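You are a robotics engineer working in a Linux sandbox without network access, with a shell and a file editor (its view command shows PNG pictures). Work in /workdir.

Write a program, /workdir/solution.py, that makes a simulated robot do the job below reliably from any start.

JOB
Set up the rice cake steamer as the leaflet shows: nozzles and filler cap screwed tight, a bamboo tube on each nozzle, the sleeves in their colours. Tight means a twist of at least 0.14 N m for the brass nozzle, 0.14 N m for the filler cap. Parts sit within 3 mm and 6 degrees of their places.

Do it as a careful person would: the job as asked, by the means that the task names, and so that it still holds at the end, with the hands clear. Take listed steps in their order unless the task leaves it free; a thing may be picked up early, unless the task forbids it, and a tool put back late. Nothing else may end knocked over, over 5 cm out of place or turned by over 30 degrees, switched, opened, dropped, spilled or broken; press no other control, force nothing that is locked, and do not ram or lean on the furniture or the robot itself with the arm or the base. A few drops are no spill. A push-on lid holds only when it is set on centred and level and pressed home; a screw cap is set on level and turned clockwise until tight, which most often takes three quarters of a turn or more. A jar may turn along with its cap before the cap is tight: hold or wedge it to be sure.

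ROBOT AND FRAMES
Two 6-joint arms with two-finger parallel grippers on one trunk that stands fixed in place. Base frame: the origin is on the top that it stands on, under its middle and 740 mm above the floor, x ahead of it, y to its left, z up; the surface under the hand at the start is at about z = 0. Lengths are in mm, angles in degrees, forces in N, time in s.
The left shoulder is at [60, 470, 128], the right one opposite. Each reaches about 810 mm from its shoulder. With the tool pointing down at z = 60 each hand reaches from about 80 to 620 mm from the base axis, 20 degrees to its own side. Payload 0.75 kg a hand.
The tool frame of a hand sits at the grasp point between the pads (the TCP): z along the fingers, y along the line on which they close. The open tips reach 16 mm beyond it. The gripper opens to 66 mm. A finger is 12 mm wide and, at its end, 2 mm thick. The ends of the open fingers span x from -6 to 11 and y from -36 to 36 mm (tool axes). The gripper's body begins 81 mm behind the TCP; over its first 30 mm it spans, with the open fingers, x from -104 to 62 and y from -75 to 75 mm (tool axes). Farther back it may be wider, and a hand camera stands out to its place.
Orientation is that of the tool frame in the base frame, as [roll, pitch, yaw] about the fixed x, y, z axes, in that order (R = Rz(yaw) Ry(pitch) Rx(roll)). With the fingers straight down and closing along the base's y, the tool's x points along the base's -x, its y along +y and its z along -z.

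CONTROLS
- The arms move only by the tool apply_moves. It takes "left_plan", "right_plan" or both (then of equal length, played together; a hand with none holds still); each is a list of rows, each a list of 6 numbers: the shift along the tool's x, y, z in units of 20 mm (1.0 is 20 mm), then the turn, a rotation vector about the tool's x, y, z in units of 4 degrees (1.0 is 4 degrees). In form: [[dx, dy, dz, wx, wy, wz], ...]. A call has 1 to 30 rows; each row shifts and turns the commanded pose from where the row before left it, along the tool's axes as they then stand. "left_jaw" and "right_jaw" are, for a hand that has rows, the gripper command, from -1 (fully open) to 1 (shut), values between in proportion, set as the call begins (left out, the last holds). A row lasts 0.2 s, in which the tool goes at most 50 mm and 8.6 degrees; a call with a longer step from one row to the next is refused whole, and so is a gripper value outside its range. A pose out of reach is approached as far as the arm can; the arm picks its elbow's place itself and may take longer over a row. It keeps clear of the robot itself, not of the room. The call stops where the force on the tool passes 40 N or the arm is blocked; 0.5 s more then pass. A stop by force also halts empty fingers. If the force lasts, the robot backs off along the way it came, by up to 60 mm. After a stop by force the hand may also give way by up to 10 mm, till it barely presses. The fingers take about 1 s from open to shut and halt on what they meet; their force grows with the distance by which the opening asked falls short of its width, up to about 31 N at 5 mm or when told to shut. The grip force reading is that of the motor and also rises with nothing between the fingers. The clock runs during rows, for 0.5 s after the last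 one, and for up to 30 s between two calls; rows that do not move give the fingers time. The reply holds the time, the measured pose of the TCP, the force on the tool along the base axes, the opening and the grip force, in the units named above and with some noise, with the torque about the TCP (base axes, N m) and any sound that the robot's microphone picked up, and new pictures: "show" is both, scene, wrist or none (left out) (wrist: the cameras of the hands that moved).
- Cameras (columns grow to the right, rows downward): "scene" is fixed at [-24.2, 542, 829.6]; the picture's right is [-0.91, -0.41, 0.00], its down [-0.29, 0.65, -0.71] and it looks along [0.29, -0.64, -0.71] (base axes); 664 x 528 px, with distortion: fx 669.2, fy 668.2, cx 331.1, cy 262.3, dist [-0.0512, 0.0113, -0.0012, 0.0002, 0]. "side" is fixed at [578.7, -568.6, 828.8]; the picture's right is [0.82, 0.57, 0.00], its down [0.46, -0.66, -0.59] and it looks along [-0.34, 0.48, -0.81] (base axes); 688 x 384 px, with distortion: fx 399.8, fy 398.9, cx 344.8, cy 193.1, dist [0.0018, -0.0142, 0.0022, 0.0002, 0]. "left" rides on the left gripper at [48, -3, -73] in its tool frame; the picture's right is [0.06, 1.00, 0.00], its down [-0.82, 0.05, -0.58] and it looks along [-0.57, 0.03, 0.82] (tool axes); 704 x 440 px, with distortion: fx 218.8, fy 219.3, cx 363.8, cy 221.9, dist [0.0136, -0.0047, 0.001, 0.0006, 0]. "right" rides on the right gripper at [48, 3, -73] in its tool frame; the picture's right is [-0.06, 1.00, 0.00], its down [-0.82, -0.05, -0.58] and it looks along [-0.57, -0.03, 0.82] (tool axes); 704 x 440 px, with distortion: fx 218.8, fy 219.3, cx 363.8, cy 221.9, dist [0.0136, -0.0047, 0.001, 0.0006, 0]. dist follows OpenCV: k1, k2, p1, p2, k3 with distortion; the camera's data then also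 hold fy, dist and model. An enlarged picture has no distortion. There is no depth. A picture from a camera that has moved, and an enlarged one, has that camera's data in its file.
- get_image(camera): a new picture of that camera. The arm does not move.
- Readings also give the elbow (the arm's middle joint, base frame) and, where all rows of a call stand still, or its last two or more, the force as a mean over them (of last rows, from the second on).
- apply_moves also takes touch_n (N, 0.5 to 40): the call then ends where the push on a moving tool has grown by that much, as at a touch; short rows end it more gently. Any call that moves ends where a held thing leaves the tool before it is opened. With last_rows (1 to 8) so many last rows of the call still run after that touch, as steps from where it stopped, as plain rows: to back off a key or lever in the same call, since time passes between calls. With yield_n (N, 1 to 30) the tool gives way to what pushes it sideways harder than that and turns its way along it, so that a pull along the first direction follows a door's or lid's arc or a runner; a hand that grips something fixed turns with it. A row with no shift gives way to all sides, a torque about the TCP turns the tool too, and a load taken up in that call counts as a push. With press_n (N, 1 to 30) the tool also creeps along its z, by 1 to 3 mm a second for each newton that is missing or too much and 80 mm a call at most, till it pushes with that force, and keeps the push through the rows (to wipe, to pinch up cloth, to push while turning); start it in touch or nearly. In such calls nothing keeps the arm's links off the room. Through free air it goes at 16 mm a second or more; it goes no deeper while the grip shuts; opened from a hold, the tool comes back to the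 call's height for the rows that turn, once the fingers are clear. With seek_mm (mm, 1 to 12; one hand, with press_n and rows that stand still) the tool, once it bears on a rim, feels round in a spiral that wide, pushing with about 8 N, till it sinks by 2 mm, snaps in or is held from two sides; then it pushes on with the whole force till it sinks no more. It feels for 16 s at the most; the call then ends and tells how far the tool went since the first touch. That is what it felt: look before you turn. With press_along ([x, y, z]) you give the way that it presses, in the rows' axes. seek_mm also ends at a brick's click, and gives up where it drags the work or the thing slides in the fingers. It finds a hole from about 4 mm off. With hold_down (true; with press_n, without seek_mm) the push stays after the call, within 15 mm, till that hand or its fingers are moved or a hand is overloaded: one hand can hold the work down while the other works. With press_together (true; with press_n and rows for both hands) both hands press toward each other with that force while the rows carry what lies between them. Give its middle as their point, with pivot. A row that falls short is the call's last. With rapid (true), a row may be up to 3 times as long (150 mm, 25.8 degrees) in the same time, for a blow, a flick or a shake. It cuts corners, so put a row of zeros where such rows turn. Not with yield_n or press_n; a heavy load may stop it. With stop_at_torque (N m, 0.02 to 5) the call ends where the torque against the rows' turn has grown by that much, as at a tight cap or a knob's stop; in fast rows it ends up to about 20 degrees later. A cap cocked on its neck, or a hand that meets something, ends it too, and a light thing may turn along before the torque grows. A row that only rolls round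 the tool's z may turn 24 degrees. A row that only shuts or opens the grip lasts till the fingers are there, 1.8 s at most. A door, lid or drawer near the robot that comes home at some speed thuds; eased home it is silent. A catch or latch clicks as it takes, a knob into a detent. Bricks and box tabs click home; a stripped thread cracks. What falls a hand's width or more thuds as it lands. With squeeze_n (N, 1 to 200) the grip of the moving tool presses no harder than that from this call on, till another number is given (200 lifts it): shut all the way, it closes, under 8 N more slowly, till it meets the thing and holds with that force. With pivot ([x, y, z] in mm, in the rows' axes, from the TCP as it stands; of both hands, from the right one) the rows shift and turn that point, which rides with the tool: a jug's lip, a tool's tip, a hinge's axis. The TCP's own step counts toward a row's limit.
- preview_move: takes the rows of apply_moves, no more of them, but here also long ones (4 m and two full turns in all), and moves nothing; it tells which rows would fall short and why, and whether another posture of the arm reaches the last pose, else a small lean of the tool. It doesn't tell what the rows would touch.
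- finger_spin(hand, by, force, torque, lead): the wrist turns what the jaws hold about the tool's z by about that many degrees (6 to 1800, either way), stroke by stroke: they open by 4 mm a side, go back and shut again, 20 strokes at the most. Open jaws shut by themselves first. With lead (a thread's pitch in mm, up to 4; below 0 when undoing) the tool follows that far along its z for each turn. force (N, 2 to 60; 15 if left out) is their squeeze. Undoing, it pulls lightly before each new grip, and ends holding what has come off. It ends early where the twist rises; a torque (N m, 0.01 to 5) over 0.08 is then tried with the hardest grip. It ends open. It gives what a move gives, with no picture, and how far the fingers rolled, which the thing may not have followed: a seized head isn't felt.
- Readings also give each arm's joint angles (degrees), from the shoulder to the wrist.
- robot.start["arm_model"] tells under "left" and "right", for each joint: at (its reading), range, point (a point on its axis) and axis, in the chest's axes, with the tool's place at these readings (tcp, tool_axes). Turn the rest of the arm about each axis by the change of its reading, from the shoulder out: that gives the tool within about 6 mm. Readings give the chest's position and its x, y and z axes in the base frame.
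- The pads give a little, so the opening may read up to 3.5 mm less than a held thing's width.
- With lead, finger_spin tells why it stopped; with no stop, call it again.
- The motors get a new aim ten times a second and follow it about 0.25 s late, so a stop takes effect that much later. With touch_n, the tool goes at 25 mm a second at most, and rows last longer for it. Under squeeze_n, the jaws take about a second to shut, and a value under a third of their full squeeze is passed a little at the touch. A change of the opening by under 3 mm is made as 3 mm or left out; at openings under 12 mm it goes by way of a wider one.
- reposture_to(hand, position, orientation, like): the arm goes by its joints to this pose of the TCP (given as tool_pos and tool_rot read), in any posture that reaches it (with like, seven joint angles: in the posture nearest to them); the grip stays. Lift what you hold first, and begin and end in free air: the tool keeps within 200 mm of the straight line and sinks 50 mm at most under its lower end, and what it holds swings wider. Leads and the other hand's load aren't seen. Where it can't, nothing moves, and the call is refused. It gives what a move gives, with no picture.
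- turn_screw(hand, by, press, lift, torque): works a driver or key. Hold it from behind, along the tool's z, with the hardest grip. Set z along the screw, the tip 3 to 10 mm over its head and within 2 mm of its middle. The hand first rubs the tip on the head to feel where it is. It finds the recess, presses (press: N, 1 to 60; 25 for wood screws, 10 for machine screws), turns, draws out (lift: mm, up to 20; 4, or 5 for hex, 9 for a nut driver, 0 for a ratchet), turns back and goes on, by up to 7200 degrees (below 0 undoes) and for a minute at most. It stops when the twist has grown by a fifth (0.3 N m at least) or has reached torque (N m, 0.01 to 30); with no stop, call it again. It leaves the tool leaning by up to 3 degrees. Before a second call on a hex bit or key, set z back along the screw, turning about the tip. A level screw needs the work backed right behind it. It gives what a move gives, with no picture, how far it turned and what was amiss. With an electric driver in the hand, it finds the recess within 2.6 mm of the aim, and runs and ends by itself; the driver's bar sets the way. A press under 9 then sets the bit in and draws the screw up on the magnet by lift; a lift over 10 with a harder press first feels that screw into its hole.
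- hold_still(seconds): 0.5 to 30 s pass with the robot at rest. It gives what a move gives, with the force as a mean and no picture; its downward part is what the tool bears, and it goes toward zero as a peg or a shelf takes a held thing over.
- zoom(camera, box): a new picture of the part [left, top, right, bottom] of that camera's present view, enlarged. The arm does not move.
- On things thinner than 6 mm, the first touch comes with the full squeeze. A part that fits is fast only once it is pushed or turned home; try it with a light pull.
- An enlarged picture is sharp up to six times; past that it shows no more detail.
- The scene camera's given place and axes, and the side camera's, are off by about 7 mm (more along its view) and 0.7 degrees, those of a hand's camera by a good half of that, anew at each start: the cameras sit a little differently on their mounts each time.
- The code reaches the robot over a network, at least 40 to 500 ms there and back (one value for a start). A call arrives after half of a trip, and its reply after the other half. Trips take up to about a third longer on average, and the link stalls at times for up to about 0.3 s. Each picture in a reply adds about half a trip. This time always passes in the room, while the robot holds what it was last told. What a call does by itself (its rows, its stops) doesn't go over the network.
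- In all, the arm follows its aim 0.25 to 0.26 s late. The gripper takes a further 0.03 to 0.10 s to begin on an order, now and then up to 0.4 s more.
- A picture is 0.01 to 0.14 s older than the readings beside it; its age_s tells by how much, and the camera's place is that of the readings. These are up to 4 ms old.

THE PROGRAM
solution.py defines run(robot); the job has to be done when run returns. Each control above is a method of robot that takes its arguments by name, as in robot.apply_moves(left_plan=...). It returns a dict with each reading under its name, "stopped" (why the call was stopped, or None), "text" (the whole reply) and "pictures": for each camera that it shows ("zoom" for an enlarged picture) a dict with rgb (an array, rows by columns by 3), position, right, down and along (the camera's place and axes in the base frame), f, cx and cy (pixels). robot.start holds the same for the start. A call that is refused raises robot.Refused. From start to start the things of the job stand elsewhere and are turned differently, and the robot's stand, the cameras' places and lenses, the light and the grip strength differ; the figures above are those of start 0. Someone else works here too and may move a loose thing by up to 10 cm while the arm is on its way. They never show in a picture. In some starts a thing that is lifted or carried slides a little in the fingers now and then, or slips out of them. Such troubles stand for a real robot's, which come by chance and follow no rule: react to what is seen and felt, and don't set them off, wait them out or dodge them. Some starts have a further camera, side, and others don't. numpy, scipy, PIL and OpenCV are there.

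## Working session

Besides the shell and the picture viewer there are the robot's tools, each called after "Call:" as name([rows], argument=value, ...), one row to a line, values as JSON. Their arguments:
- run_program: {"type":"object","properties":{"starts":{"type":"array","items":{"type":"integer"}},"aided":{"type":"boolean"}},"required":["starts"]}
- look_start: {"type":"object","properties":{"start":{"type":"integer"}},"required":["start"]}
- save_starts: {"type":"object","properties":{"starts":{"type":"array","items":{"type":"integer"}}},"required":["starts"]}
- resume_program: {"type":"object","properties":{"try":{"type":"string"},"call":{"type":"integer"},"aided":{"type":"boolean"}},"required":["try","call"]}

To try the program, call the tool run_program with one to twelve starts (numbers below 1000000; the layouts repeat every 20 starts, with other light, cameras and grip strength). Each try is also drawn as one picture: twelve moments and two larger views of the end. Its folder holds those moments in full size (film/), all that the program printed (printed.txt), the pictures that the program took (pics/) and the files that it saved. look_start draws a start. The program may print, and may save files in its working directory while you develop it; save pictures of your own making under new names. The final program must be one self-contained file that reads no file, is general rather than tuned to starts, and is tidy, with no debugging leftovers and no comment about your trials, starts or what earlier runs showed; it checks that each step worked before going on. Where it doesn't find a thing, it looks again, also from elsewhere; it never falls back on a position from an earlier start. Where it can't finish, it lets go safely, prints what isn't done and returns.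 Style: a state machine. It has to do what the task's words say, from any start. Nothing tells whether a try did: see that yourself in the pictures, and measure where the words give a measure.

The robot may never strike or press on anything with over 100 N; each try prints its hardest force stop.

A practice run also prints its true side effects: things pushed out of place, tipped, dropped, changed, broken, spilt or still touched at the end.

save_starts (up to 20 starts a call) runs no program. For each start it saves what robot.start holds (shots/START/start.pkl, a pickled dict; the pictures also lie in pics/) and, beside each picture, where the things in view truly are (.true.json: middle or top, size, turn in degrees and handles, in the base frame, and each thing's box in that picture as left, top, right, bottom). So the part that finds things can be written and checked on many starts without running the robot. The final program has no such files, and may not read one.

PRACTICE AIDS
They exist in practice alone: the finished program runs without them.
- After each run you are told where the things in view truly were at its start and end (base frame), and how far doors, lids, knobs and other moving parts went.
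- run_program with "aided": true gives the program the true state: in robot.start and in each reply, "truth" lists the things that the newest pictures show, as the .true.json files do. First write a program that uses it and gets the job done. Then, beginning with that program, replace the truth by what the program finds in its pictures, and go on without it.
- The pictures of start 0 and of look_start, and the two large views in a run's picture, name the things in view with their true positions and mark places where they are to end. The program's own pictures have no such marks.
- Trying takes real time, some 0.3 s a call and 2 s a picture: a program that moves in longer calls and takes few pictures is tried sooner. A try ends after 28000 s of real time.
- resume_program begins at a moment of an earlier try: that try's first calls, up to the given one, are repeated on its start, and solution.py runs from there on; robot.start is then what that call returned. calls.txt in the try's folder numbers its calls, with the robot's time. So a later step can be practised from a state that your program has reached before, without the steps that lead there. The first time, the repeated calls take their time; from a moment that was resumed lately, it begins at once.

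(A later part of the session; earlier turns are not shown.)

```bash
cd /workdir && cat src/40_arm.py src/50_scene.py
```

```text
# ---------------------------------------------------------------- the arms

FULL_OPENING = 66.0
JOINT_PLAY = np.array([0.1, 0.33, 0.36, 0.12, 0.14, 0.12]) * DEG    # friction leaves a joint this far behind its aim
JOINT_STIFFNESS = np.array([180, 265, 260, 100, 170, 55]) * 1e3     # N mm for each radian


class Link:
    """Makes the calls to the robot and keeps its newest readings."""

    def __init__(self, robot):
        self.robot, self.readings = robot, robot.start

    def call(self, control, **arguments):
        try:
            reply = getattr(self.robot, control)(**arguments)
        except self.robot.Refused as refusal:
            raise Setback(f"{control} was refused: {refusal}") from None
        if "left_tool_pos" in reply:
            self.readings = reply
        return reply


class Arm:
    """One arm. Joint angles are as the motors read them; poses are true ones, by the calibrated errors."""

    def __init__(self, link, name):
        self.link, self.name = link, name
        self.side = 1 if name == "left" else -1
        self.shoulder = np.array([60.0, 470.0 * self.side, 128.0])
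        right, along = unit(np.array([(0.059 * self.side, 0.9983, 0), (-0.5743, 0.034 * self.side, 0.8179)]))
        down = unit(np.cross(along, right))
        self.mount = pose(np.array([np.cross(down, along), down, along]).T, (47.7, -3.0 * self.side, -74.15))
        self.rest = joints_for(self.shoulder, pose(pointing(-self.side * 20 * DEG), (250, self.side * 400, 310)))
        self.lens = link.robot.start["pictures"][name]
        self.errors = np.zeros(15)      # joint offsets, twist of the camera on its mount, shift of the base
        self.aim = self.joints          # where the motors were last told to go
        self.lead = np.zeros(6)         # the part of the way from the joints to the aim that friction takes up
        self.touching = False           # whether the hand, or what it holds, bears on something
        self.held = None

    def reading(self, name):
        return self.link.readings[f"{self.name}_{name}"]

    @property
    def opening(self):
        return self.reading("opening")

    @property
    def joints(self):
        roll, pitch, yaw = np.radians(self.reading("tool_rot"))
        tool = pose(about_z(yaw) @ about_y(pitch) @ turn([roll, 0, 0]), self.reading("tool_pos"))
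        return joints_for(self.shoulder, tool)

    @property
    def tool(self):
        return self.chain(self.joints)[0]

    @property
    def eye(self):
        """The camera's pose in the tool frame."""
        return nudge(self.errors[6:12], self.mount[:3, 3]) @ self.mount

    def chain(self, joints):
        return chain(self.shoulder + self.errors[12:], joints + self.errors[:6])

    def solve(self, tool):
        """Joint angles that put the tool at this pose, or None."""
        joints = joints_for(self.shoulder + self.errors[12:], tool) - self.errors[:6]
        return joints if (joints > JOINT_LOW).all() and (joints < JOINT_HIGH).all() else None

    def spheres(self, joints, opening):
        """Spheres that fill the hand, what it holds and the forearm."""
        tool, points, _ = self.chain(joints)
        centres = [*both_fingers(FINGER_SPHERES[:, :3], opening), PALM_SPHERES[:, :3]]
        radii = [FINGER_SPHERES[:, 3], FINGER_SPHERES[:, 3], PALM_SPHERES[:, 3]]
        forearm = np.c_[np.linspace(points[3], points[2], 6)[1:], np.full(5, 42.0)]
        return np.r_[np.c_[place(tool, np.concatenate(centres)), np.concatenate(radii)], forearm]

    def picture(self, target=None, radius=0.0):
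        """A picture from the hand's camera, enlarged to show this radius around the target."""
        width, height = self.lens["rgb"].shape[1::-1]
        if target is None:
            return self.view_of(self.link.call("get_image", camera=self.name)["pictures"][self.name])
        local = place(inverse(self.tool @ self.eye), target)
        depth = max(local[2], 20.0)
        rows = np.clip(self.lens["f"] * radius * np.linalg.norm(local) / depth ** 2, height / 12, height / 2)
        half = np.array([rows * width / height, rows])
        middle = np.array([self.lens["cx"], self.lens["cy"]]) + self.lens["f"] * local[:2] / depth
        middle = np.clip(middle, half, [width, height] - half)
        box = [int(round(edge)) for edge in np.r_[middle - half, middle + half]]
        return self.view_of(self.link.call("zoom", camera=self.name, box=box)["pictures"]["zoom"])

    def view_of(self, picture):
        view = View(picture)
        view.joints = joints_for(self.shoulder, view.pose @ inverse(self.mount))
        view.tool = self.chain(view.joints)[0]
        view.pose = view.tool @ self.eye
        for finger in both_fingers(FINGER_HULL, self.opening):
            view.mask(place(view.tool, finger), 2 + view.f / 100)
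        return view

    def play(self, aims, pace=1.0, opening=None, **options):
        """Takes the motors' aim through these joint angles."""
        if not self.touching:
            self.aim = self.joints + self.lead
        rows, before = [], chain(self.shoulder, self.aim)[0]
        for start, end in zip([self.aim, *aims], aims):
            samples = [chain(self.shoulder, joints)[0] for joints in np.linspace(start, end, 7)]
            steps = np.array([twist_of(inverse(a) @ b) for a, b in zip(samples, samples[1:])]) * 6
            longest = max(np.linalg.norm(steps[:, 3:], axis=1).max() / 44,
                          np.linalg.norm(steps[:, :3], axis=1).max() / (8 * DEG))
            for joints in np.linspace(start, end, int(longest / pace) + 2)[1:]:
                after = chain(self.shoulder, joints)[0]
                rows.append(twist_of(inverse(before) @ after))
                before = after
            self.lead = np.clip(self.lead + end - start, -JOINT_PLAY, JOINT_PLAY)
        self.aim = np.array(aims[-1])
        for first in range(0, len(rows), 30):
            self.send(rows[first:first + 30], opening, **options)

    def send(self, twists, opening=None, **options):
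        """One call with a row for each twist, in tool axes. Tells whether it ended at the torque asked for."""
        options[f"{self.name}_plan"] = [[*map(float, twist[3:] / 20), *map(float, twist[:3] / (4 * DEG))]
                                        for twist in twists]
        if opening is not None:
            options[f"{self.name}_jaw"] = float(np.clip(1 - 2 * opening / FULL_OPENING, -1, 1))
        stopped = self.link.call("apply_moves", **options)["stopped"]
        if stopped:
            self.aim, self.lead = self.joints, np.zeros(6)
            if "stop_at_torque" not in options or "torque" not in stopped:
                raise Setback(f"the {self.name} arm {stopped}")
        return bool(stopped)

    def set_jaws(self, opening):
        self.send([np.zeros(6)], opening)

    def reach(self, tool):
        joints = self.solve(tool)
        if joints is None:
            raise Setback(f"out of the {self.name} arm's reach")
        return joints

    def above(self, tool, rise):
        """Joint angles that put the tool this much higher, and nearer to the shoulder if it can't reach there."""
        back = unit((self.shoulder - tool[:3, 3]) * [1, 1, 0])
        for way in range(0, 120, 8):
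            joints = self.solve(shift(*UP * rise + back * way) @ tool)
            if joints is not None and joints[2] > 33 * DEG:
                return joints
        raise Setback(f"out of the {self.name} arm's reach")

    def glide(self, goal, pace=0.15, force=0.0, opening=None):
        """Moves in a straight line, with the aim ahead by the joints' play, and presses down there with this force."""
        start, joints = self.tool, self.joints
        twist = twist_of(goal @ inverse(start), start[:3, 3])
        count = int(np.linalg.norm(twist[3:]) / 20) + 1
        path = np.array([joints] + [self.reach(nudge(twist * (i + 1) / count, start[:3, 3]) @ start)
                                    for i in range(count)])
        leads = np.clip(4 * np.diff(path, axis=0), -JOINT_PLAY, JOINT_PLAY)
        _, points, axes = self.chain(path[-1])
        spring = np.cross(axes, place(goal, PINCH) - points) @ (-force * UP) / JOINT_STIFFNESS
        take_up = [] if force else [joints + leads[0]]
        self.play(take_up + list(path[1:] + leads + spring), pace, opening)

    def miss(self, goal, point):
        """How far a point that rides with the tool is from where the goal would put it."""
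        return place(self.tool, point) - place(goal, point)

    def settle(self, goal, point, tolerance, tries=6):
        """Comes down on the goal until that point lies within the tolerance of it, seen from above."""
        for _ in range(tries):
            self.glide(goal)
            miss = self.miss(goal, point)
            if np.hypot(*miss[:2]) < tolerance and abs(miss[2]) < 1.5:
                break

    def roll(self, angle, step, **options):
        """Turns about the tool's axis, following a thread if it holds something."""
        count = int(abs(angle) / step) + 1
        sink = THREAD_PITCH * angle / (2 * np.pi) if self.touching else 0.0
        self.aim = joints_for(self.shoulder, chain(self.shoulder, self.aim)[0] @ shift(0, 0, sink)) + angle * np.eye(6)[5]
        self.lead[5] = np.sign(angle) * JOINT_PLAY[5]
        return self.send([np.array([0, 0, angle, 0, 0, sink]) / count] * count + [np.zeros(6)], **options)

    def twist(self):
        """The torque with which the wrist turns clockwise, in N m."""
        return -np.dot(self.reading("ft_torque"), chain(self.shoulder, self.joints)[0][:3, 2])

    def let_go(self, opening):
        """Stops pushing, but not twisting, and opens."""
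        self.play([np.r_[self.joints[:5], self.aim[5]]], opening=opening)
        self.set_jaws(opening)
        self.touching, self.lead = False, np.zeros(6)


class Calibration:
    """Estimates both arms' errors and the boiler's place from all sightings of the boiler and of the fingertips."""

    SPREAD = np.r_[np.array([1, 1, 1, 2.5, 3, 3]) * DEG, np.full(3, 0.4 * DEG), np.full(3, 5.0), np.full(3, 1.5)]
    FLOOR = np.diag(np.r_[np.full(3, 0.08 * DEG), np.full(3, 0.3)] ** 2)

    def __init__(self, arms):
        self.arms = arms
        self.places = []        # (yaw, x, y) of the boiler, one for each time that it was found elsewhere
        self.sightings = []     # (arm, joints, boiler's pose in the camera, covariance, index of the place)
        self.fingertips = []    # (arm, their middle in the camera's frame)
        self.covariance = np.diag(np.tile(self.SPREAD, 2) ** 2)

    def boiler(self, index=-1):
        yaw, x, y = self.places[index]
        return pose(about_z(yaw), (x, y, 0))

    def slopes(self, arm, joints, index):
        """How the boiler's seen twist, less its own, changes with each unknown."""
        tool, points, axes = arm.chain(joints)
        pivot = place(self.boiler(index), BOILER_PIVOT)
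        axes = np.r_[axes, tool[:3, :3].T]
        points = np.r_[points, [place(tool, arm.mount[:3, 3])] * 3]
        slopes = np.zeros((6, 30 + 3 * len(self.places)))
        first, last = 15 * self.arms.index(arm), 30 + 3 * index
        slopes[:, first:first + 9] = np.c_[axes, np.cross(axes, pivot - points)].T
        slopes[3:, first + 9:first + 15] = np.c_[tool[:3, :3], np.eye(3)]
        slopes[2:5, last:last + 3] = -np.eye(3)
        return slopes

    def mismatch(self, sighting):
        arm, joints, local, _, index = sighting
        seen = arm.chain(joints)[0] @ arm.eye @ local
        return twist_of(seen @ inverse(self.boiler(index)), place(self.boiler(index), BOILER_PIVOT))

    def doubt(self, arm, joints):
        """Covariance of where the boiler will appear from this posture."""
        slopes = self.slopes(arm, joints, len(self.places) - 1)
        return slopes @ self.covariance @ slopes.T + self.FLOOR

    def add_place(self, frame):
        self.places.append(np.r_[heading(frame), frame[:2, 3]])
        self.covariance = np.pad(self.covariance, (0, 3))
        self.covariance[-3:, -3:] = np.diag([0.2, 30, 30]) ** 2

    def add_sighting(self, arm, view, fit):
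        """Takes a fit of the boiler in, unless it contradicts the others."""
        axes = np.kron(np.eye(2), fit.pose[:3, :3])
        noise = axes @ np.linalg.inv(fit.information + 1e-6 * np.eye(6)) @ axes.T + self.FLOOR
        sighting = (arm, view.joints, inverse(view.pose) @ fit.pose, noise, len(self.places) - 1)
        error = self.mismatch(sighting)
        if error @ np.linalg.solve(noise + self.doubt(arm, view.joints), error) > 50:
            return False
        self.sightings.append(sighting)
        self.update()
        return True

    def add_fingertips(self, arm, middle):
        self.fingertips.append((arm, middle))
        self.update()

    def update(self):
        for _ in range(4):
            prior = np.r_[np.tile(self.SPREAD, 2), np.tile([1.0, 300, 300], len(self.places))] ** -2.0
            normal = np.diag(prior)
            pull = prior * np.r_[self.arms[0].errors, self.arms[1].errors, np.zeros(3 * len(self.places))]
            terms = [(self.slopes(arm, joints, index), self.mismatch((arm, joints, local, noise, index)), noise)
                     for arm, joints, local, noise, index in self.sightings]
            for arm, middle in self.fingertips:
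                slopes, first = np.zeros((3, len(prior))), 15 * self.arms.index(arm)
                lever = arm.eye[:3, :3] @ middle
                slopes[:, first + 6:first + 12] = np.c_[np.cross(np.eye(3), lever).T, np.eye(3)]
                terms.append((slopes, place(arm.eye, middle) - FINGERTIPS, 0.3 ** 2 * np.eye(3)))
            for slopes, error, noise in terms:
                weighted = slopes.T @ np.linalg.inv(noise)
                normal += weighted @ slopes
                pull += weighted @ error
            self.covariance = np.linalg.inv(normal)
            step = self.covariance @ pull
            for arm, part in zip(self.arms, (step[:15], step[15:30])):
                arm.errors = arm.errors - part
            self.places = list(np.reshape(self.places, (-1, 3)) - step[30:].reshape(-1, 3))
# ---------------------------------------------------------------- what stands where, and ways between it

# Upright columns (x, y, radius, top) that enclose the camera pole and the arms' bases.
FIXTURES = [(0, 0, 52, 50), (0, 0, 38, 105), (-25, 0, 35, 900)] + [
    (x, side * 470, radius, top) for side in (1, -1) for x, radius, top in ((60, 102, 22), (60, 65, 175), (-80, 62, 65))]
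TABLE_SIDES = 590.0


@dataclass(eq=False)
class Part:
    kind: str
    pose: np.ndarray
    colour: str = None
    site: int = None            # where on the boiler it sits
    seat: float = 0.0           # how high its foot is there
    grip: np.ndarray = None     # its pose in the tool frame while it is held

    @property
    def shape(self):
        return SHAPES[self.kind]

    @property
    def body(self):
        return [(self.shape, np.zeros(3))]

    @property
    def middle(self):
        return place(self.pose, UP * self.shape.high / 2)

    @property
    def top(self):
        return max(column[3] for column in self.columns())

    def spheres(self, frame):
        """Spheres that stay within its ends and reach its widest radius."""
        shape = self.shape
        inset = min(shape.radius, shape.high / 2)
        axis = np.outer(np.linspace(inset, shape.high - inset, int(shape.high / 25) + 1), UP)
        centres = (axis[:, None] + circle(6) * (shape.radius - inset)).reshape(-1, 3)
        return np.c_[place(frame, centres), np.full(len(centres), inset)]

    def columns(self):
        if tilt(self.pose) < 10 * DEG:
            return [(*self.middle[:2], self.shape.radius, self.pose[2, 3] + self.shape.high)]
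        return [(x, y, radius, z + radius) for x, y, z, radius in self.spheres(self.pose)]


class Scene:
    """The things found so far, and how near an arm comes to them."""

    def __init__(self, arms, calibration):
        self.arms, self.calibration = arms, calibration
        self.parts = []
        self.leaflet = None
        self.random = np.random.default_rng(0)

    @property
    def boiler(self):
        return self.calibration.boiler()

    def mounted(self, site, kind=None):
        return [part for part in self.parts if part.site == site and kind in (None, part.kind)]

    def boiler_body(self):
        body = [(LID, np.zeros(3))]
        for site, offset in enumerate(SITES):
            parts = self.mounted(site)
            body += [(part.shape, offset + UP * part.seat) for part in parts]
            body += [] if parts else [(NECK if site == FILLER else STUD, offset)]
        return body

    def columns(self, without=()):
        columns = list(FIXTURES)
        if self.calibration.places:
            boiler = [(0, 0, 89, 78), (0, 84, 36, 66), (0, -84, 36, 66)] + [(x, y, 9, STUD_TOP) for x, y, _ in SITES]
            columns += [(*place(self.boiler, (x, y, 0))[:2], radius, top) for x, y, radius, top in boiler]
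        for part in self.parts:
            if part.site is not None:
                part.pose = self.boiler @ shift(*SITES[part.site] + UP * part.seat)
            if part.grip is None and part not in without:
                columns += part.columns()
        return np.array(columns, float)

    def gauge(self, arm, opening=None, without=(), alone=False):
        """A function that tells the arm's least clearance at given joint angles; if alone, as if empty and by itself."""
        columns = self.columns(without)
        other = self.arms[1 - self.arms.index(arm)]
        neighbour = other.spheres(other.rest if alone else other.joints, FULL_OPENING)
        opening = arm.opening if opening is None else opening

        def clearance(joints):
            spheres = arm.spheres(joints, opening)
            if arm.held and not alone:
                spheres = np.r_[arm.held.spheres(arm.chain(joints)[0] @ arm.held.grip), spheres]
            centres, radii = spheres[:, :3], spheres[:, 3]
            beside = np.linalg.norm(centres[:, None, :2] - columns[:, :2], axis=2) - columns[:, 2]
            above = centres[:, 2:] - columns[:, 3]
            gaps = np.where((beside > 0) & (above > 0), np.hypot(beside, above), np.maximum(beside, above)).min(1)
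            apart = (np.linalg.norm(centres[:, None] - neighbour[:, :3], axis=2) - neighbour[:, 3]).min(1) - 25
            shelves = np.maximum(TABLE_SIDES - abs(centres[:, 1]), 180 - centres[:, 0])
            gaps = np.min([gaps, apart, shelves, centres[:, 2] + 5], axis=0)
            if self.leaflet is not None:
                gaps = np.minimum(gaps, self.leaflet.distance(centres) - 10)
            return (gaps - radii).min()

        return clearance

    def route(self, arm, goal, margin=18.0):
        """Postures to pass through, the last of them the goal, that keep clear of everything."""
        clearance, start = self.gauge(arm), arm.joints
        reach = np.array([550, 550, 400, 250, 250, 110])

        def length(a, b):
            return np.linalg.norm((a - b) * reach)

        def free(a, b):
            stops = np.linspace(a, b, int(length(a, b) / 12) + 3)[1:-1]
            return all(clearance(joints) >= min(margin, *(gap + 0.08 * length(joints, end) for end, gap in ends))
                       for joints in self.random.permutation(stops))

        ends = [(end, clearance(end) - 2) for end in (start, goal)]
        if free(start, goal):
            return [goal]
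        spread = np.array([0.25, 0.2, 0.2, 0.1, 0.15, 0.3])
        for scale in (0.5, 1.0, 2.0):
            stops = (start + self.random.random((150, 1)) * (goal - start)
                     + scale * (self.random.normal(size=(150, 6)) * spread + [0, -0.25, 0, 0, 0.15, 0]))
            stops = [stop for stop in np.clip(stops, JOINT_LOW, JOINT_HIGH) if clearance(stop) > margin]
            stops.sort(key=lambda stop: length(start, stop) + length(stop, goal))
            outward = [stop for stop in stops[:60] if free(start, stop)]
            inward = [stop for stop in stops[:60] if free(stop, goal)]
            ways = sorted(itertools.product(outward, inward),
                          key=lambda way: length(start, way[0]) + length(*way) + length(way[1], goal))
            for first, second in ways[:40]:
                if first is second:
                    return [first, goal]
                if free(first, second):
                    return [first, second, goal]
        raise Setback(f"no clear way for the {arm.name} arm")

    def travel(self, arm, goal, pace=1.0, opening=None):
        arm.play(self.route(arm, goal), pace, opening)

    def park(self, arm):
        if abs(arm.joints - arm.rest).max() > 5 * DEG:
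            self.travel(arm, arm.rest, 0.7 if arm.held else 1.0)

    def make_way(self, arm):
        self.park(self.arms[1 - self.arms.index(arm)])
```

```bash
cd /workdir && cat src/60_eyes.py src/70_hands.py dev/xp2.py dev/dbg.py
```

```text
# ---------------------------------------------------------------- finding the things

class Eyes:
    """Finds the things in the pictures and keeps the scene up to date."""

    def __init__(self, link, scene):
        self.link, self.scene = link, scene

    def screens(self, without=()):
        """The loose and held parts, which may hide what is looked at."""
        poses = {arm.held: arm.tool @ arm.held.grip for arm in self.scene.arms if arm.held}
        return [(part.shape, poses.get(part, part.pose)) for part in self.scene.parts
                if part.site is None and part not in without]

    def sight(self, arm, part):
        """Finds a loose part exactly, near where it was last seen."""
        view = arm.picture(part.middle, part.shape.high / 2 + 30)
        fit = locate(view, part.body, part.pose, [0.003, 0.003, 0.001, 20, 20, 0.7], 22, self.screens([part]))
        if fit.score < 0.55:
            raise Setback(f"the {part.kind} is not where it was")
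        part.pose = upright(fit.pose)

    def sight_boiler(self, arm):
        """Finds the boiler exactly, near where it was last seen."""
        boiler = self.scene.boiler
        view = arm.picture(place(boiler, BOILER_PIVOT), 100)
        fit = refine(view, self.scene.boiler_body(), boiler, [0.002, 0.002, 0.01, 3, 3, 1], self.screens(), BOILER_PIVOT)
        if fit.score < 0.5:
            raise Setback("the boiler is not where it was")
        self.boiler = fit.pose

    def sight_held(self, arm):
        """Measures how the part lies in the fingers."""
        part = arm.held
        view = arm.picture(place(arm.tool @ part.grip, UP * part.shape.high / 2), part.shape.high / 2 + 22)
        fit = refine(view, part.body, view.tool @ part.grip, [0.004, 0.02, 0.001, 3, 0.7, 3],
                     pivot=UP * HOLDS[part.kind][0], reaches=(16, 10, 7, 5, 3, 2))
        if fit.score < 0.5:
            raise Setback(f"the {part.kind} has shifted in the fingers")
        part.grip = inverse(view.tool) @ fit.pose

    def sight_seat(self, arm, site, kind):
        """The pose at which a part of this kind will sit at the site, as seen from close by."""
        below = max(self.scene.mounted(site), key=lambda part: part.seat, default=None)
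        shape, foot = (below.shape, below.seat) if below else (NECK if site == FILLER else STUD, 0.0)
        guess = self.boiler @ shift(*SITES[site] + UP * foot)
        view = arm.picture(place(guess, UP * (shape.high - 10)), 45 if kind == "sleeve" else 25)
        give = 0.03 if kind == "sleeve" else 0.001
        fit = refine(view, [(shape, np.zeros(3))], guess, [give, give, 0.001, 1, 1, 0.5], self.screens(),
                     UP * shape.low, (12, 8, 5, 3, 2))
        return (fit.pose if fit.score > 0.5 else guess) @ shift(0, 0, SEATS[kind] - foot)
# ---------------------------------------------------------------- handling the parts

# How high above its foot a part is pinched, and how wide it is there.
HOLDS = {"cap": (12.0, 37.0), "nozzle": (10.5, 31.0), "tube": (45.0, 30.0), "sleeve": (30.0, 40.0)}
JAW_ROOM = 15.0
ROLL_RANGE = 162 * DEG
TIGHT = 0.14            # N m
MOST_PUSH = 30.0        # N


def grip_for(kind, lean):
    """A part's pose in the tool frame when the tool leans by this much from the part's axis."""
    rotation = pointing(0, lean)
    return inverse(pose(rotation, UP * HOLDS[kind][0] - rotation @ PINCH))


@dataclass
class Stance:
    """A way for an arm to hold a part at some place; the lower the cost the better."""
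    cost: float
    frame: np.ndarray       # the part's pose, spun about its axis to suit the hand
    grip: np.ndarray

    @property
    def tool(self):
        return self.frame @ inverse(self.grip)


class Hands:
    """Takes parts, puts them down, and screws, pushes or slides them home."""

    def __init__(self, scene, eyes):
        self.scene, self.eyes = scene, eyes

    def stance(self, arm, part, frame, grip, rise, without=(), pushing=False):
        """The best way to come straight down by rise to where the hand holds the part at this frame, or None."""
        clearance = self.scene.gauge(arm, HOLDS[part.kind][1] + JAW_ROOM, [part, *without], alone=True)
        stances = []
        for spin in np.arange(0, 360, 15) * DEG:
            spun = frame @ pose(about_z(spin))
            tool = spun @ inverse(grip)
            postures = [arm.solve(shift(0, 0, z) @ tool) for z in np.linspace(0, rise, int(rise / 25) + 2)]
            if any(joints is None for joints in postures):
                continue
            gap = min(map(clearance, postures))
            if gap > 1.5:
                askew = np.sin(heading(tool @ pose(pointing(0).T)) - postures[0][0]) ** 2
                stances.append(Stance(max(map(strain, postures)) + 12 / gap + pushing * 2 * askew, spun, grip))
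        return min(stances, key=lambda stance: stance.cost, default=None)

    def take(self, arm, part, stance):
        """Picks the part up and lifts it clear of what it stood on."""
        width, clear = HOLDS[part.kind][1], part.top - place(stance.tool, PINCH)[2] + 14
        self.scene.make_way(arm)
        self.scene.travel(arm, arm.above(stance.tool, clear + 35), opening=width + JAW_ROOM)
        self.eyes.sight(arm, part)
        tool = aligned(part.pose, stance.frame) @ inverse(stance.grip)
        arm.settle(shift(0, 0, clear) @ tool, PINCH, 2.5)
        arm.glide(shift(0, 0, 7) @ tool, 0.25)
        arm.settle(tool, PINCH, 1.2, tries=3)
        self.grasp(arm, part, aligned(part.pose, stance.frame))
        tool = arm.tool
        for z in (4, 10, 18):
            arm.glide(shift(0, 0, z) @ tool, 0.1)
        arm.touching = False
        arm.play([arm.above(tool, 45)], 0.3)

    def grasp(self, arm, part, frame):
        height, width = HOLDS[part.kind]
        arm.touching = True
        arm.set_jaws(0)
        if abs(arm.opening - width) > 4:
            raise Setback(f"the fingers missed the {part.kind}")
        part.grip = inverse(arm.tool) @ frame
        part.grip[1, 3] -= place(part.grip, UP * height)[1]
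        arm.held, part.site = part, None

    def release(self, arm, rise=True):
        """Lets go of the part where it is, and rises clear of it."""
        part, tool = arm.held, arm.tool
        part.pose, part.grip, arm.held = tool @ part.grip, None, None
        arm.let_go(HOLDS[part.kind][1] + JAW_ROOM)
        if rise:
            self.withdraw(arm, part)

    def withdraw(self, arm, part):
        tool = arm.tool
        arm.glide(shift(0, 0, 8) @ tool)
        arm.glide(shift(0, 0, part.top - place(tool, PINCH)[2] + 12) @ tool, 0.3)

    def hover(self, arm, stance, rise):
        """Brings the held part over its place, and looks at the boiler and at how the part lies in the fingers."""
        self.scene.make_way(arm)
        self.scene.travel(arm, arm.above(stance.tool, rise + 50), pace=0.7)
        self.eyes.sight_boiler(arm)
        self.eyes.sight_held(arm)

    def put_down(self, arm, stance):
        grip = arm.held.grip
        tool = stance.frame @ inverse(grip)
        arm.glide(shift(0, 0, 22) @ tool, 0.3)
        arm.settle(shift(0, 0, 6) @ tool, grip[:3, 3], 2.0)
        arm.touching = True
        arm.glide(tool, 0.1)
        arm.glide(tool, 0.1, force=3.0)
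        self.release(arm)

    def enter(self, arm, seat, depth):
        """Lowers the held part along the seat's axis till its foot is this far past the rim."""
        part = arm.held
        rim, foot = RIMS[part.kind] - SEATS[part.kind], part.grip[:3, 3]

        def tool(height):
            return seat @ shift(0, 0, height) @ inverse(part.grip)

        arm.glide(tool(rim + 15), 0.3)
        arm.glide(tool(rim + 8))
        arm.settle(tool(rim + 3), foot, 0.7)
        arm.touching = True
        arm.glide(tool(rim - depth), 0.08)
        arm.glide(tool(rim - depth), 0.08, force=3.0)
        return arm.miss(tool(rim - depth), foot)[2]

    def screw(self, arm, part, seat):
        """Turns the held part, stroke by stroke, till it is tight."""
        width, foot = HOLDS[part.kind][1], THREAD_START
        for _ in range(8):
            start = arm.joints[5]
            stopped = arm.roll(ROLL_RANGE - start, 18 * DEG, stop_at_torque=0.13)
            tight = (stopped or arm.twist() > 0.12) and self.tighten(arm)
            foot = max(SEATS[part.kind], foot - THREAD_PITCH * (arm.joints[5] - start) / (2 * np.pi))
            self.release(arm, rise=False)
            if tight:
                return
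            arm.roll(-ROLL_RANGE - arm.joints[5], 24 * DEG)
            grip = grip_for(part.kind, 0)
            frame = aligned(seat @ shift(0, 0, foot - SEATS[part.kind]), arm.tool @ grip)
            arm.settle(frame @ inverse(grip), PINCH, 1.0, tries=3)
            self.grasp(arm, part, frame)
        raise Setback(f"the {part.kind} does not get tight")

    def tighten(self, arm):
        """Turns on in small steps. Tells whether the twist, less the wrist's friction, got well past tight."""
        for _ in range(20):
            twist = arm.twist()
            if twist > TIGHT + 0.19:
                return True
            if arm.joints[5] > ROLL_RANGE + 6 * DEG:
                break
            arm.roll((1.2 if twist > 0.2 else 2.5) * DEG, 4 * DEG)
        return False

    def push(self, arm, part, seat):
        """Presses the held tube straight down with a growing force, till it goes no farther."""
        force, trim, still = 6.0, np.zeros(3), 0
        for _ in range(30):
            height = place(inverse(seat), (arm.tool @ part.grip)[:3, 3])[2]
            goal = seat @ shift(0, 0, height) @ inverse(part.grip)
            arm.glide(shift(*trim) @ goal, force=force)
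            miss = arm.miss(goal, PINCH)
            trim = np.clip(trim - 0.6 * miss * [1, 1, 0], -6, 6)
            still = still + 1 if miss[2] > -0.5 and force >= MOST_PUSH else 0
            if still == 2:
                return
            force = min(MOST_PUSH, force + (3.0 if miss[2] > -2 else 1.0))
from dbg import *
import xp
class Y:
    def __init__(s,robot):
        x=xp.X(robot); G.log=Log(robot); s.link=x.link; s.link.robot=G.log; s.scene=x.scene; s.arms=x.arms
        for p in s.scene.parts:
            if p.kind!='sleeve': p.colour=None
        x.look=lambda arm,P,r,tag:arm.picture(P,r); x.travel=lambda arm,q,**k:s.scene.travel(arm,q,**k)
        for a in s.arms: s.scene.park(a)
        for a in s.arms: x.calibrate(a); s.scene.park(a)
        s.eyes=Eyes(s.link,s.scene); s.hands=Hands(s.scene,s.eyes)
    def seat(s,site,kind): return s.scene.boiler@shift(*SITES[site]+UP*SEATS[kind])
    def plan(s,part,frame,rise,leans,arms=None,site=None):
        H=s.hands; best=None
        for arm in arms or s.arms:
            for lean in leans:
                g=grip_for(part.kind,lean*DEG); a=H.stance(arm,part,part.pose,g,part.top-part.pose[2,3]-HOLDS[part.kind][0]+15)
                b=a and H.stance(arm,part,frame,g,rise,s.scene.mounted(site) if site is not None else (),part.kind=='tube')
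                if b:
                    c=a.cost+b.cost+(lean/25)**2*.5+(part.kind=='tube' and lean<10)*.3
                    say('  plan',arm.name,lean,'%.1f %.1f'%(a.cost,b.cost))
                    if best is None or c<best[0]: best=(c,arm,a,b)
        return best
    def mount(s,kind,site,colour=None):
        H=s.hands; parts=[p for p in s.scene.parts if p.kind==kind and p.site is None and p.colour==colour]; part=parts[0]
        screw=kind in('cap','nozzle'); rise=RIMS[kind]-SEATS[kind]+12
        say('=====',kind,site,colour)
        P=s.plan(part,s.seat(site,kind),rise,(0,) if screw else (0,8,16,24,32,40),site=site)
        if P is None or screw and P[3].cost>3:
            g=grip_for(kind,0); arm=min(s.arms,key=lambda a:getattr(H.stance(a,part,s.seat(site,kind),g,rise,s.scene.mounted(site)),'cost',99))
            if P is None or arm is not P[1]:
                Q=s.plan(part,s.scene.boiler@shift(0,0,77.2),35,(0,8,16,24,32,40),[a for a in s.arms if a is not arm])
                _,a1,p1,p2=Q; H.take(a1,part,p1); H.hover(a1,p2,10); H.put_down(a1,p2)
                P=s.plan(part,s.seat(site,kind),rise,(0,),[arm],site)
        _,arm,a,b=P; H.take(arm,part,a)
        if screw:
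            q=arm.solve(b.tool); b.frame=b.frame@pose(about_z(q[5]+150*DEG))
        H.hover(arm,b,rise-12); seat=aligned(s.eyes.sight_seat(arm,site,kind),b.frame); s.cur=arm,part,seat,site
        keep(s,s.link,'over_%s%d'%(kind,site)); s.finish()
    def finish(s):
        H=s.hands; arm,part,seat,site=s.cur; kind=part.kind
        left=H.enter(arm,seat,{'sleeve':12}.get(kind,4)); say('entered, left',left)
        if kind=='tube': H.push(arm,part,seat); H.release(arm)
        elif kind=='sleeve':
            for z in (45,30,15,5,0): arm.glide(seat@shift(0,0,z)@inverse(part.grip))
            arm.glide(seat@inverse(part.grip),force=3); H.release(arm)
        else: H.screw(arm,part,seat); H.withdraw(arm,part)
        part.site=site; part.seat=SEATS[kind]; s.scene.columns()
        s.scene.travel(arm,arm.above(arm.tool,45)); s.eyes.sight_boiler(arm)
        v=arm.picture(part.middle,part.shape.high/2+25); core.refine(v,part.body,s.eyes.boiler@shift(*SITES[site]+UP*part.seat),[.05,.05,.001,1,1,3],reaches=(12,8,5,3,2))
        keep(s,s.link,'done_%s%d'%(kind,site))
    def all(s):
        far=lambda a:sorted(range(3),key=lambda k:-np.linalg.norm((s.seat(k,'tube')[:3,3]-a.shoulder)[:2]))
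        for kind,sites in (('cap',[3]),('nozzle',far(s.arms[0])),('tube',far(s.arms[1])),('sleeve',far(s.arms[1]))):
            for k in sites:
                if not s.scene.mounted(k,kind): s.mount(kind,k,('red','yellow','green')[k] if kind=='sleeve' else None)
        for a in s.arms: s.scene.park(a)
"""Logging wrapper around core for practice runs."""
from dv import *
import traceback
class Log:
    def __init__(s,robot,n=0): s.r=robot; s.n=n; s.start=robot.start; s.Refused=robot.Refused; s.truth=robot.start.get('truth'); s.t=0
    def __getattr__(s,name):
        def f(**k):
            s.n+=1; r=getattr(s.r,name)(**k); s.last=r; s.t=r.get('t',s.t)
            if r.get('pictures'): s.truth=r.get('truth')
            return r
        return f
G=type('G',(),dict(log=None,views=[],ctx=[],verbose=True))
def say(*a):
    with open("log.txt","a") as f: f.write(" "*len(G.ctx)+" ".join(str(x) for x in a)+"\n")
def wrap(cls,name,after=None,announce=False):
    old=getattr(cls,name)
    def new(*a,**k):
        if announce: say('>',name,'#%d t%.0f'%(G.log.n,G.log.t),*[getattr(x,'name',None) or x.kind+(':'+x.colour if x.colour else '') for x in a if isinstance(x,(Arm,Part))]); G.ctx.append(name)
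        try: r=old(*a,**k)
        finally:
            if announce: G.ctx.pop()
        if after: after(r,*a,**k)
        return r
    setattr(cls,name,new)
def state(arm):
    T=arm.tool; return '%s %s F%s tw%.2f o%.1f'%(arm.name[0],place(T,PINCH).round(1),np.array(arm.reading('force')).round(0),arm.twist(),arm.opening)
def extra():
    r=G.log.last; e={k:v for k,v in r.items() if k not in('t','stopped','text','pictures','truth') and not k.startswith(('left','right','chest','stop'))}
    return (r.get('stopped') or '')[:110]+(str(e) if e else '')
def on_glide(r,arm,goal,pace=0,force=0,opening=None):
    if G.verbose: say('glide',state(arm),'miss',arm.miss(goal,arm.held.grip[:3,3] if arm.held and not force else PINCH).round(1),'rot',(turn_of(arm.tool@inverse(goal))/DEG).round(1),'f%.0f'%force if force else '')
def on_send(r,arm,*a,**k):
    if extra(): say('!!',extra())
def on_view(v,arm,*a,**k):
    v.tag='/'.join(G.ctx); v.n=G.log.n; v.fits=[]; v.truth=G.log.truth; v.hand=getattr(arm,'name',arm); G.views.append(v)
def on_fit(f,view,body,guess,*a,**k):
    if getattr(G,'deep',0): return
    if hasattr(view,'fits'): view.fits.append(f)
    pv=UP*body[0][0].high if hasattr(body[0][0],'high') else FINGERTIPS; e=twist_of(f.pose@inverse(guess),place(guess,pv)); mid=place(f.pose,pv/2); t=''
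    if getattr(view,'truth',None):
        b=min(view.truth,key=lambda t:np.linalg.norm(np.array(t['centre'])-mid)); t='| %s %s tilt %s'%(b['name'],(np.array(b['centre'])-mid).round(0),b.get('tilt'))
    if G.verbose: say('fit #%s %.2f n%d'%(getattr(view,'n','?'),f.score,len(f.marks)),'rot',(e[:3]/DEG).round(1),'d',e[3:].round(1),'at',f.pose[:3,3].round(1),'tilt %.1f'%(tilt(f.pose)/DEG),t)
def install():
    if getattr(core,'wrapped',0): return
    core.wrapped=1
    wrap(Arm,'glide',on_glide); wrap(Arm,'send',on_send); wrap(Arm,'picture',on_view)
    wrap(Arm,'roll',lambda r,arm,a,*_,**k:G.verbose and say('roll %.1f'%(a/DEG),'q6 %.1f'%(arm.joints[5]/DEG),state(arm)))
    wrap(Arm,'set_jaws',lambda r,arm,o:G.verbose and say('jaws',o,state(arm)))
    wrap(Scene,'travel',lambda r,s,arm,q,*a,**k:G.verbose and say('travel',state(arm),(q/DEG).round()))
    old=core.locate
    def loc(*a,**k):
        G.deep=getattr(G,'deep',0)+1
        try: f=old(*a,**k)
        finally: G.deep-=1
        on_fit(f,*a); return f
    core.locate=loc; wrap(core,'refine',on_fit)
    for cls in (Hands,Eyes):
        for n,f in list(vars(cls).items()):
            if callable(f) and not isinstance(f,staticmethod) and n not in QUIET: wrap(cls,n,announce=True)
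QUIET=('__init__','stance','screens')
def keep(obj,link,name):
    r=link.robot; link.robot=None; rd=link.readings; link.readings=None
    pickle.dump((obj,link,G.log.n),open(name+'.pkl','wb')); link.robot=r; link.readings=rd; say('KEPT',name,'call',G.log.n)
def resume(robot,path):
    obj,link,n=pickle.load(open(path,'rb')); G.log=link.robot=Log(robot,n); link.readings=robot.start; return obj,link
def done():
    for v in G.views: v.maps={}; v.image=np.clip(v.image,0,255).astype(np.uint8)
    pickle.dump(G.views,open('views.pkl','wb'))
def views(run):
    V=pickle.load(open(f'/workdir/runs/{run}/views.pkl','rb'))
    for v in V: v.image=v.image.astype(np.float32)
    return {v.n:v for v in V}
```

```bash
cd /workdir && cat dev/xp.py dev/sv.py dev/dv.py dev/layouts.py tile.py solution.py; ls runs shots/0 shots/0/pics
```

```text
from dv import *
class Log:
    def __init__(s,robot): s.r=robot; s.calls=[]; s.last=robot.start; s.start=robot.start; s.Refused=robot.Refused; s.tag=None; s.views=[]
    def __getattr__(s,name):
        def f(**k):
            r=getattr(s.r,name)(**k)
            if 'left_tool_pos' in r: s.last=r
            s.calls.append((name,k,r,s.last if name in('zoom','get_image') else None,s.tag)); return r
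        return f
    def save(s): pickle.dump((s.start,s.calls),open('log.pkl','wb'))
KIND={'filler cap':'cap','brass nozzle':'nozzle','bamboo tube':'tube'}
class X:
    def __init__(s,robot,state=None):
        s.log=Log(robot); s.link=Link(s.log); s.views=[]
        if state:
            s.arms,s.cal,s.scene,s.extra=pickle.load(open(state,'rb'))
            for a in s.arms: a.link=s.link
        else:
            s.arms=[Arm(s.link,'left'),Arm(s.link,'right')]; s.cal=Calibration(s.arms); s.scene=Scene(s.arms,s.cal); s.extra={}
            for t in robot.start['truth']:
                k=KIND.get(t['name'],'sleeve' if 'sleeve' in t['name'] else None); c=np.array(t['centre'])
                if k: s.scene.parts.append(Part(k,shift(c[0],c[1],round((c[2]-SHAPES[k].high/2)/4)*4),t['name'].split()[0]))
                if t['name']=='steamer boiler': s.cal.add_place(pose(about_z((t['yaw']+90)*DEG),[c[0],c[1],0]))
                if 'leaflet' in t['name']: s.scene.leaflet=Leaf(c,t['yaw'])
        s.L,s.R=s.arms; s.rec=[]
    def note(s,arm,tag=''): s.rec.append((arm.name,arm.aim.copy(),arm.joints,np.array(arm.reading('force')),np.array(arm.reading('ft_torque')),tag))
    def keep(s,name):
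        for a in s.arms: a.link=None
        pickle.dump((s.arms,s.cal,s.scene,s.extra),open(name+'.pkl','wb')); print('KEPT',name,'after call',len(s.log.calls))
        for a in s.arms: a.link=s.link
    def done(s):
        pickle.dump(s.rec,open('rec.pkl','wb'))
        for v in s.views: v.maps={}
        pickle.dump(s.views,open('views.pkl','wb'))
    def look(s,arm,P,r,tag):
        v=arm.picture(P,r); v.tag=tag; v.hand=arm.name; v.opening=arm.opening; v.truth=s.log.calls[-1][2].get('truth'); s.views.append(v); return v
    def travel(s,arm,q,**k):
        arm.aim=arm.joints+np.clip(arm.aim-arm.joints,-JOINT_PLAY,JOINT_PLAY)
        r=arm.play(s.scene.route(arm,q),**k)
        if r['stopped']: print('STOP',r['text']); raise Setback('stop')
    def park(s,arm): s.travel(arm,arm.solve(pose(pointing(-arm.side*30*DEG),(250,arm.side*400,310))))
    def vantages(s,arm,target,dists,leans=(0,20,35),off=14):
        g=s.scene.gauge(arm); out=[]
        for az in np.arange(0,360,20):
            for lean in leans:
                for d in dists:
                    R=pointing(az*DEG,lean*DEG); T=pose(R,target-R@(arm.eye[:3,3]+d*np.array([-np.sin(off*DEG),0,np.cos(off*DEG)]))); q=arm.solve(T)
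                    if q is not None and abs(q[3])<80*DEG and q[4]>25*DEG and g(q)>30: out.append(q)
        return out
    def calibrate(s,arm,n=5):
        C=s.cal
        for i in range(n):
            B=place(C.boiler(),BOILER_PIVOT); qs=s.vantages(arm,B,(210,270))
            q=max(qs,key=lambda q:np.linalg.slogdet(C.doubt(arm,q))[1]-1.0*np.abs(q-arm.joints).max())
            s.travel(arm,q,opening=66)
            if i==0:
                v=s.look(arm,place(arm.tool,FINGERTIPS),62,'fingers'); v.masked[:]=0; v.pose=arm.mount
                f=max((locate(v,finger_wire(arm.opening),shift(*(arm.mount[:3,2]*d)),[.003]*3+[5]*3,13,pivot=FINGERTIPS,level=False,count=2) for d in (-10,-5,0,5,10)),key=lambda f:f.score)
                print('fingers %.2f'%f.score,f.pose[:3,3]); C.add_fingertips(arm,place(inverse(arm.mount)@f.pose,FINGERTIPS))
            sd=np.sqrt(np.diag(C.doubt(arm,q))); v=s.look(arm,B,125 if sd[3:].max()>3 else 100,'boiler')
            f=locate(v,s.scene.boiler_body(),C.boiler(),[.1]*3+[20]*3,min(60,6+3*sd[3:].max()),pivot=BOILER_PIVOT,level=False,count=3)
            e=twist_of(inverse(C.boiler())@f.pose,BOILER_PIVOT); e[:3]/=DEG; ok=f.score>.7 and C.add_sighting(arm,v,f)
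            print(arm.name,'%.2f'%f.score,ok,e,np.degrees(q).round())
        print('  errors',arm.errors/np.r_[[DEG]*9,[1]*6],'boiler',C.places[-1]/[DEG,1,1])
    def settle(s,arm,goal,way=-UP,tol=.35,n=4,back=12):
        target=arm.solve(goal); b=arm.solve(shift(*-way*back)@goal)-target
        b=np.where(b>.5*JOINT_PLAY,1,-1)*np.maximum(abs(b),2.2*JOINT_PLAY)
        lag=-np.sign(b)*JOINT_PLAY*.5
        for i in range(n):
            aim=target+lag; arm.play([aim+b*u for u in (1,1,.7,.45,.25,.1,0)]); lag=aim-arm.joints; s.note(arm,'settle')
            e=twist_of(arm.tool@inverse(goal),goal[:3,3]); print('   settle',e/np.r_[[DEG]*3,1,1,1],'lag',lag/DEG)
            if np.hypot(*e[3:5])<tol and abs(e[5])<1.5 and np.linalg.norm(e[:2])<.4*DEG: break
    def line(s,arm,d,pace=.12,**k):
        T=arm.tool; lag=arm.aim-arm.joints; d=np.array(d,float); n=int(np.linalg.norm(d)/15)+1
        r=arm.play([arm.solve(shift(*d*u)@T)+lag for u in np.arange(1,n+1)/n],pace,**k)
        s.say(arm,r,'line',shift(*d)@T); return r
    def say(s,arm,r,what,goal=None):
        s.note(arm,what); T=arm.tool; e='' if goal is None else twist_of(T@inverse(goal),goal[:3,3])/np.r_[[DEG]*3,1,1,1]
        known=('t','stopped','text','pictures','truth')
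        print(what,'t',r.get('t'),'at',T[:3,3],'tilt %.1f'%(180-tilt(T)/DEG),'err',e,'F',r.get(arm.name+'_force'),'M',r.get(arm.name+'_ft_torque'),'open',arm.opening,arm.reading('gripper_force'),'|',r['stopped'],{k:v for k,v in r.items() if k not in known and not k.startswith(('left_','right_','chest'))})
    def truth(s,v,name,near):
        c=[t for t in v.truth if name in t['name']]
        if c: t=min(c,key=lambda t:np.linalg.norm(np.array(t['centre'])-near)); print('   truth',name,t['centre'],'yaw',t['yaw'],'tilt',t['tilt'],'est',np.array(near)); return t
    def held(s,arm,part,g,pv):
        v=s.look(arm,place(arm.tool@g,pv),45 if part.kind!='tube' else 70,'held '+part.kind); v.guess=v.tool@g
        f=refine(v,part.body,v.tool@g,[.004]*3+[3,3,3],pivot=pv,reaches=(16,10,7,5,3,2)); v.fit=f
        print('held',f.score,twist_of(inverse(v.tool@g)@f.pose,pv)/np.r_[[DEG]*3,1,1,1]); s.truth(v,part.kind,place(f.pose,UP*part.shape.high/2))
        part.grip=inverse(v.tool)@f.pose; arm.held=part
    def boiler(s,arm,r=100):
        B=s.cal.boiler(); v=s.look(arm,place(B,BOILER_PIVOT),r,'boiler'); o=[(arm.held.shape,v.tool@arm.held.grip)] if arm.held else []
        f=refine(v,s.scene.boiler_body(),B,[.002,.002,.03,3,3,1],o,BOILER_PIVOT); v.fit=f
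        print('boiler %.2f'%f.score,len(f.marks),twist_of(inverse(B)@f.pose,BOILER_PIVOT)/np.r_[[DEG]*3,1,1,1],[round(float(f.marks[f.pieces==k].sum())) for k in range(5)]); s.truth(v,'boiler',place(f.pose,UP*45)); return f.pose
    def roll(s,arm,a,n=1,dz=0,**k):
        r=arm.send([np.r_[0,0,a*DEG/n,0,0,dz/n]]*n,**k); T=arm.tool; s.mz=np.array(r[arm.name+'_ft_torque'])@T[:3,2]
        print('roll %.0f'%a,'q6 %.1f'%(arm.joints[5]/DEG),T[:3,3].round(1),'Mz %.2f'%s.mz,arm.opening,(r['stopped'] or '')[:20],[(k,r[k]) for k in r if not k.startswith(('left','right','chest','t','stopped','pictures'))])
        return r
    def pick(s,arm,part,az,lean,h,x0,op):
        R=pointing(az*DEG,lean*DEG); pinch=np.array([x0,0,11.]); G=lambda:pose(R,part.pose[:3,3]+UP*h-R@pinch); up=part.shape.high-h
        s.travel(arm,arm.solve(shift(0,0,up+55)@G()),opening=op)
        v=s.look(arm,part.middle,part.shape.high/2+25,part.kind); f=locate(v,part.body,part.pose,[.003,.003,.001,20,20,.5],20); v.fit=f
        print(part.kind,'%.2f'%f.score); s.truth(v,part.kind,place(f.pose,UP*part.shape.high/2)); part.pose=upright(f.pose)
        s.settle(arm,shift(0,0,up+14)@G(),tol=.6); s.line(arm,[0,0,G()[2,3]-arm.tool[2,3]],.15)
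        r=arm.set_jaws(0); s.say(arm,r,'shut',G()); g=inverse(arm.tool)@pose(about_z(az*DEG),part.pose[:3,3]); g[1,3]-=place(g,UP*h)[1]
        s.line(arm,[0,0,15],.1); s.line(arm,[0,0,60],.3); s.held(arm,part,g,UP*h); part.h=h
    def over(s,arm,part,site,az,z):
        def goal(B,z):
            T=pose(pointing(az*DEG))@pose(about_z(heading(pose(pointing(0)).T@pose(pointing(0)))))
            return pose(about_z(az*DEG),place(B,SITES[site])*[1,1,0]+UP*z)@inverse(part.grip)
        B=s.cal.boiler(); s.travel(arm,arm.solve(goal(B,z+25))); B=s.boiler(arm); s.held(arm,part,part.grip,UP*part.h)
        s.settle(arm,goal(B,z)); s.B=B; s.extra['B']=B
    def where(s,arm,site):
        T=arm.tool@arm.held.grip; print('     part',T[:3,3]-place(s.extra['B'],SITES[site])*[1,1,0],'tilt %.1f'%(tilt(T)/DEG))
    def tr(s,arm,name):
        v=s.look(arm,place(arm.tool,[0,0,10]),60,'c'); P=arm.tool[:3,3]
        print('   TRUTH',[(t['centre'],t['yaw'],t['tilt']) for t in v.truth if t['name']=='steamer boiler' or name in t['name'] and np.linalg.norm((t['centre']-P)[:2])<35])
class Leaf:
    def __init__(s,c,yaw): s.R=about_z((yaw+90)*DEG); s.c=np.array([c[0],c[1],0])
    def distance(s,P):
        Q=(P-s.c)@s.R; return np.max([-(Q[:,0]+96)*.866+Q[:,2]*.5,abs(Q[:,1])-210,Q[:,2]-265],axis=0)
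from dbg import *
# sv.py run:n run:n ... -> v/a.png
ims=[];L=[];C={}
for a in sys.argv[1:]:
    run,ns=a.split(':'); V=C.setdefault(run,views(run))
    for n in ns.split(','):
        v=V[int(n)]; ims.append(draw(v,v.fits[-1:],1,1.2)); L.append('%s %s %.2f'%(run[-7:],n,v.fits[-1].score if v.fits else 0))
show(ims,3 if len(ims)>4 else 2,.72 if len(ims)>4 else 1,L)
import sys,pickle,time; sys.path.insert(0,'/workdir/dev'); sys.path.insert(0,'/workdir')
from core import *
import core
from tile import tile
np.set_printoptions(precision=2,suppress=True,linewidth=200)
def rpy(a): a=np.radians(a); return about_z(a[2])@about_y(a[1])@turn([a[0],0,0])
def draw(v,fits,z=1,gain=1):
    im=cv2.resize(np.clip(v.image*gain,0,255).astype(np.uint8)[:,:,::-1],None,fx=z,fy=z,interpolation=cv2.INTER_CUBIC).copy()
    cs,_=cv2.findContours(v.masked,cv2.RETR_LIST,cv2.CHAIN_APPROX_SIMPLE); cv2.drawContours(im,[(c*z).astype(np.int32) for c in cs],-1,(255,200,0),1)
    for f in fits if isinstance(fits,list) else [fits]:
        if f is None or not len(f.points): continue
        for p,g in zip(v.project(place(f.pose,f.points)),f.marks):
            cv2.circle(im,(int(round(((p[0]+.5)*z-.5)*4)),int(round(((p[1]+.5)*z-.5)*4))),5,(0,255,0) if g>.5 else (255,0,255),-1,cv2.LINE_AA,2)
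    return im
def show(ims,cols=3,scale=.65,labels=None,out='a'): cv2.imwrite(f'/workdir/v/{out}.png',tile(ims,cols,scale,labels))
def oldviews(run,tag):
    st,calls=pickle.load(open(f'/workdir/runs/{run}/log.pkl','rb')); out=[]
    for name,k,r,last,tg in calls:
        if name=='zoom' and tg==tag:
            v=View(r['pictures']['zoom']); v.hand=k['camera']; v.read=last; v.truth=r.get('truth'); out.append(v)
    return st,out
def mount(h):
    s=1 if h=='left' else -1; A=np.array([[.059*s,.9983,0],[-.8165,.0483*s,-.5753],[-.5743,.034*s,.8179]]).T; U,_,V=np.linalg.svd(A)
    return pose(U@V,(47.7,-3*s,-74.15))
import json,glob,numpy as np
def layout(s):
    th={}
    for f in glob.glob(f'/workdir/shots/{s}/pics/*.true.json'):
        for t in json.load(open(f))['things']: th[(t['name'],tuple(t['centre']))]=t
    return [th[k] for k in sorted(th)]
import sys,cv2,numpy as np
def tile(ims,cols=2,scale=1.0,labels=None):
    ims=[cv2.imread(i) if isinstance(i,str) else i for i in ims]
    h=max(i.shape[0] for i in ims); w=max(i.shape[1] for i in ims)
    rows=(len(ims)+cols-1)//cols
    c=np.zeros((rows*h,cols*w,3),np.uint8)
    for k,i in enumerate(ims):
        y,x=(k//cols)*h,(k%cols)*w
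        c[y:y+i.shape[0],x:x+i.shape[1]]=i
        if labels: cv2.putText(c,str(labels[k]),(x+4,y+int(18/scale)),0,0.55/scale,(0,255,255),max(1,int(1/scale)))
    if scale!=1: c=cv2.resize(c,None,fx=scale,fy=scale,interpolation=cv2.INTER_AREA)
    return c
if __name__=='__main__':
    out,cols,scale=sys.argv[1],int(sys.argv[2]),float(sys.argv[3])
    fs=sys.argv[4:]
    cv2.imwrite(out,tile(fs,cols,scale,[f.split('/')[-1][:-4] for f in fs]))
import sys; sys.path.insert(0,'/workdir/dev')
from xp2 import *
def run(robot):
    install()
    try:
        y=Y(robot); keep(y,y.link,'cal'); y.all()
    except Setback: traceback.print_exc(file=sys.stdout)
    finally: done()
runs:
002_start0
003_start0
004_start10
005_start17
005_start3
005_start6
005_start9
006_start3
007_start3
008_start3
009_start3
010_start3
011_start3
012_start3
013_start3
014_start3
015_start17
015_start3
015_start9
016_start3
017_start0
017_start2
017_start3
017_start7

shots/0:
pics
start.pkl

shots/0/pics:
000_left.json
000_left.png
000_left.true.json
000_right.json
000_right.png
000_right.true.json
000_scene.json
000_scene.png
000_scene.true.json
000_side.json
000_side.png
000_side.true.json
```

```bash
cd /workdir && python3 tile.py v/a.png 2 1 start0/pics/000_scene.png start0/pics/000_side.png start0/pics/000_left.png start0/pics/000_right.png && grep -E '^(=====|>|KEPT)' runs/017_start3/log.txt | head -60
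```

```text
grep: runs/017_start3/log.txt: No such file or directory
```

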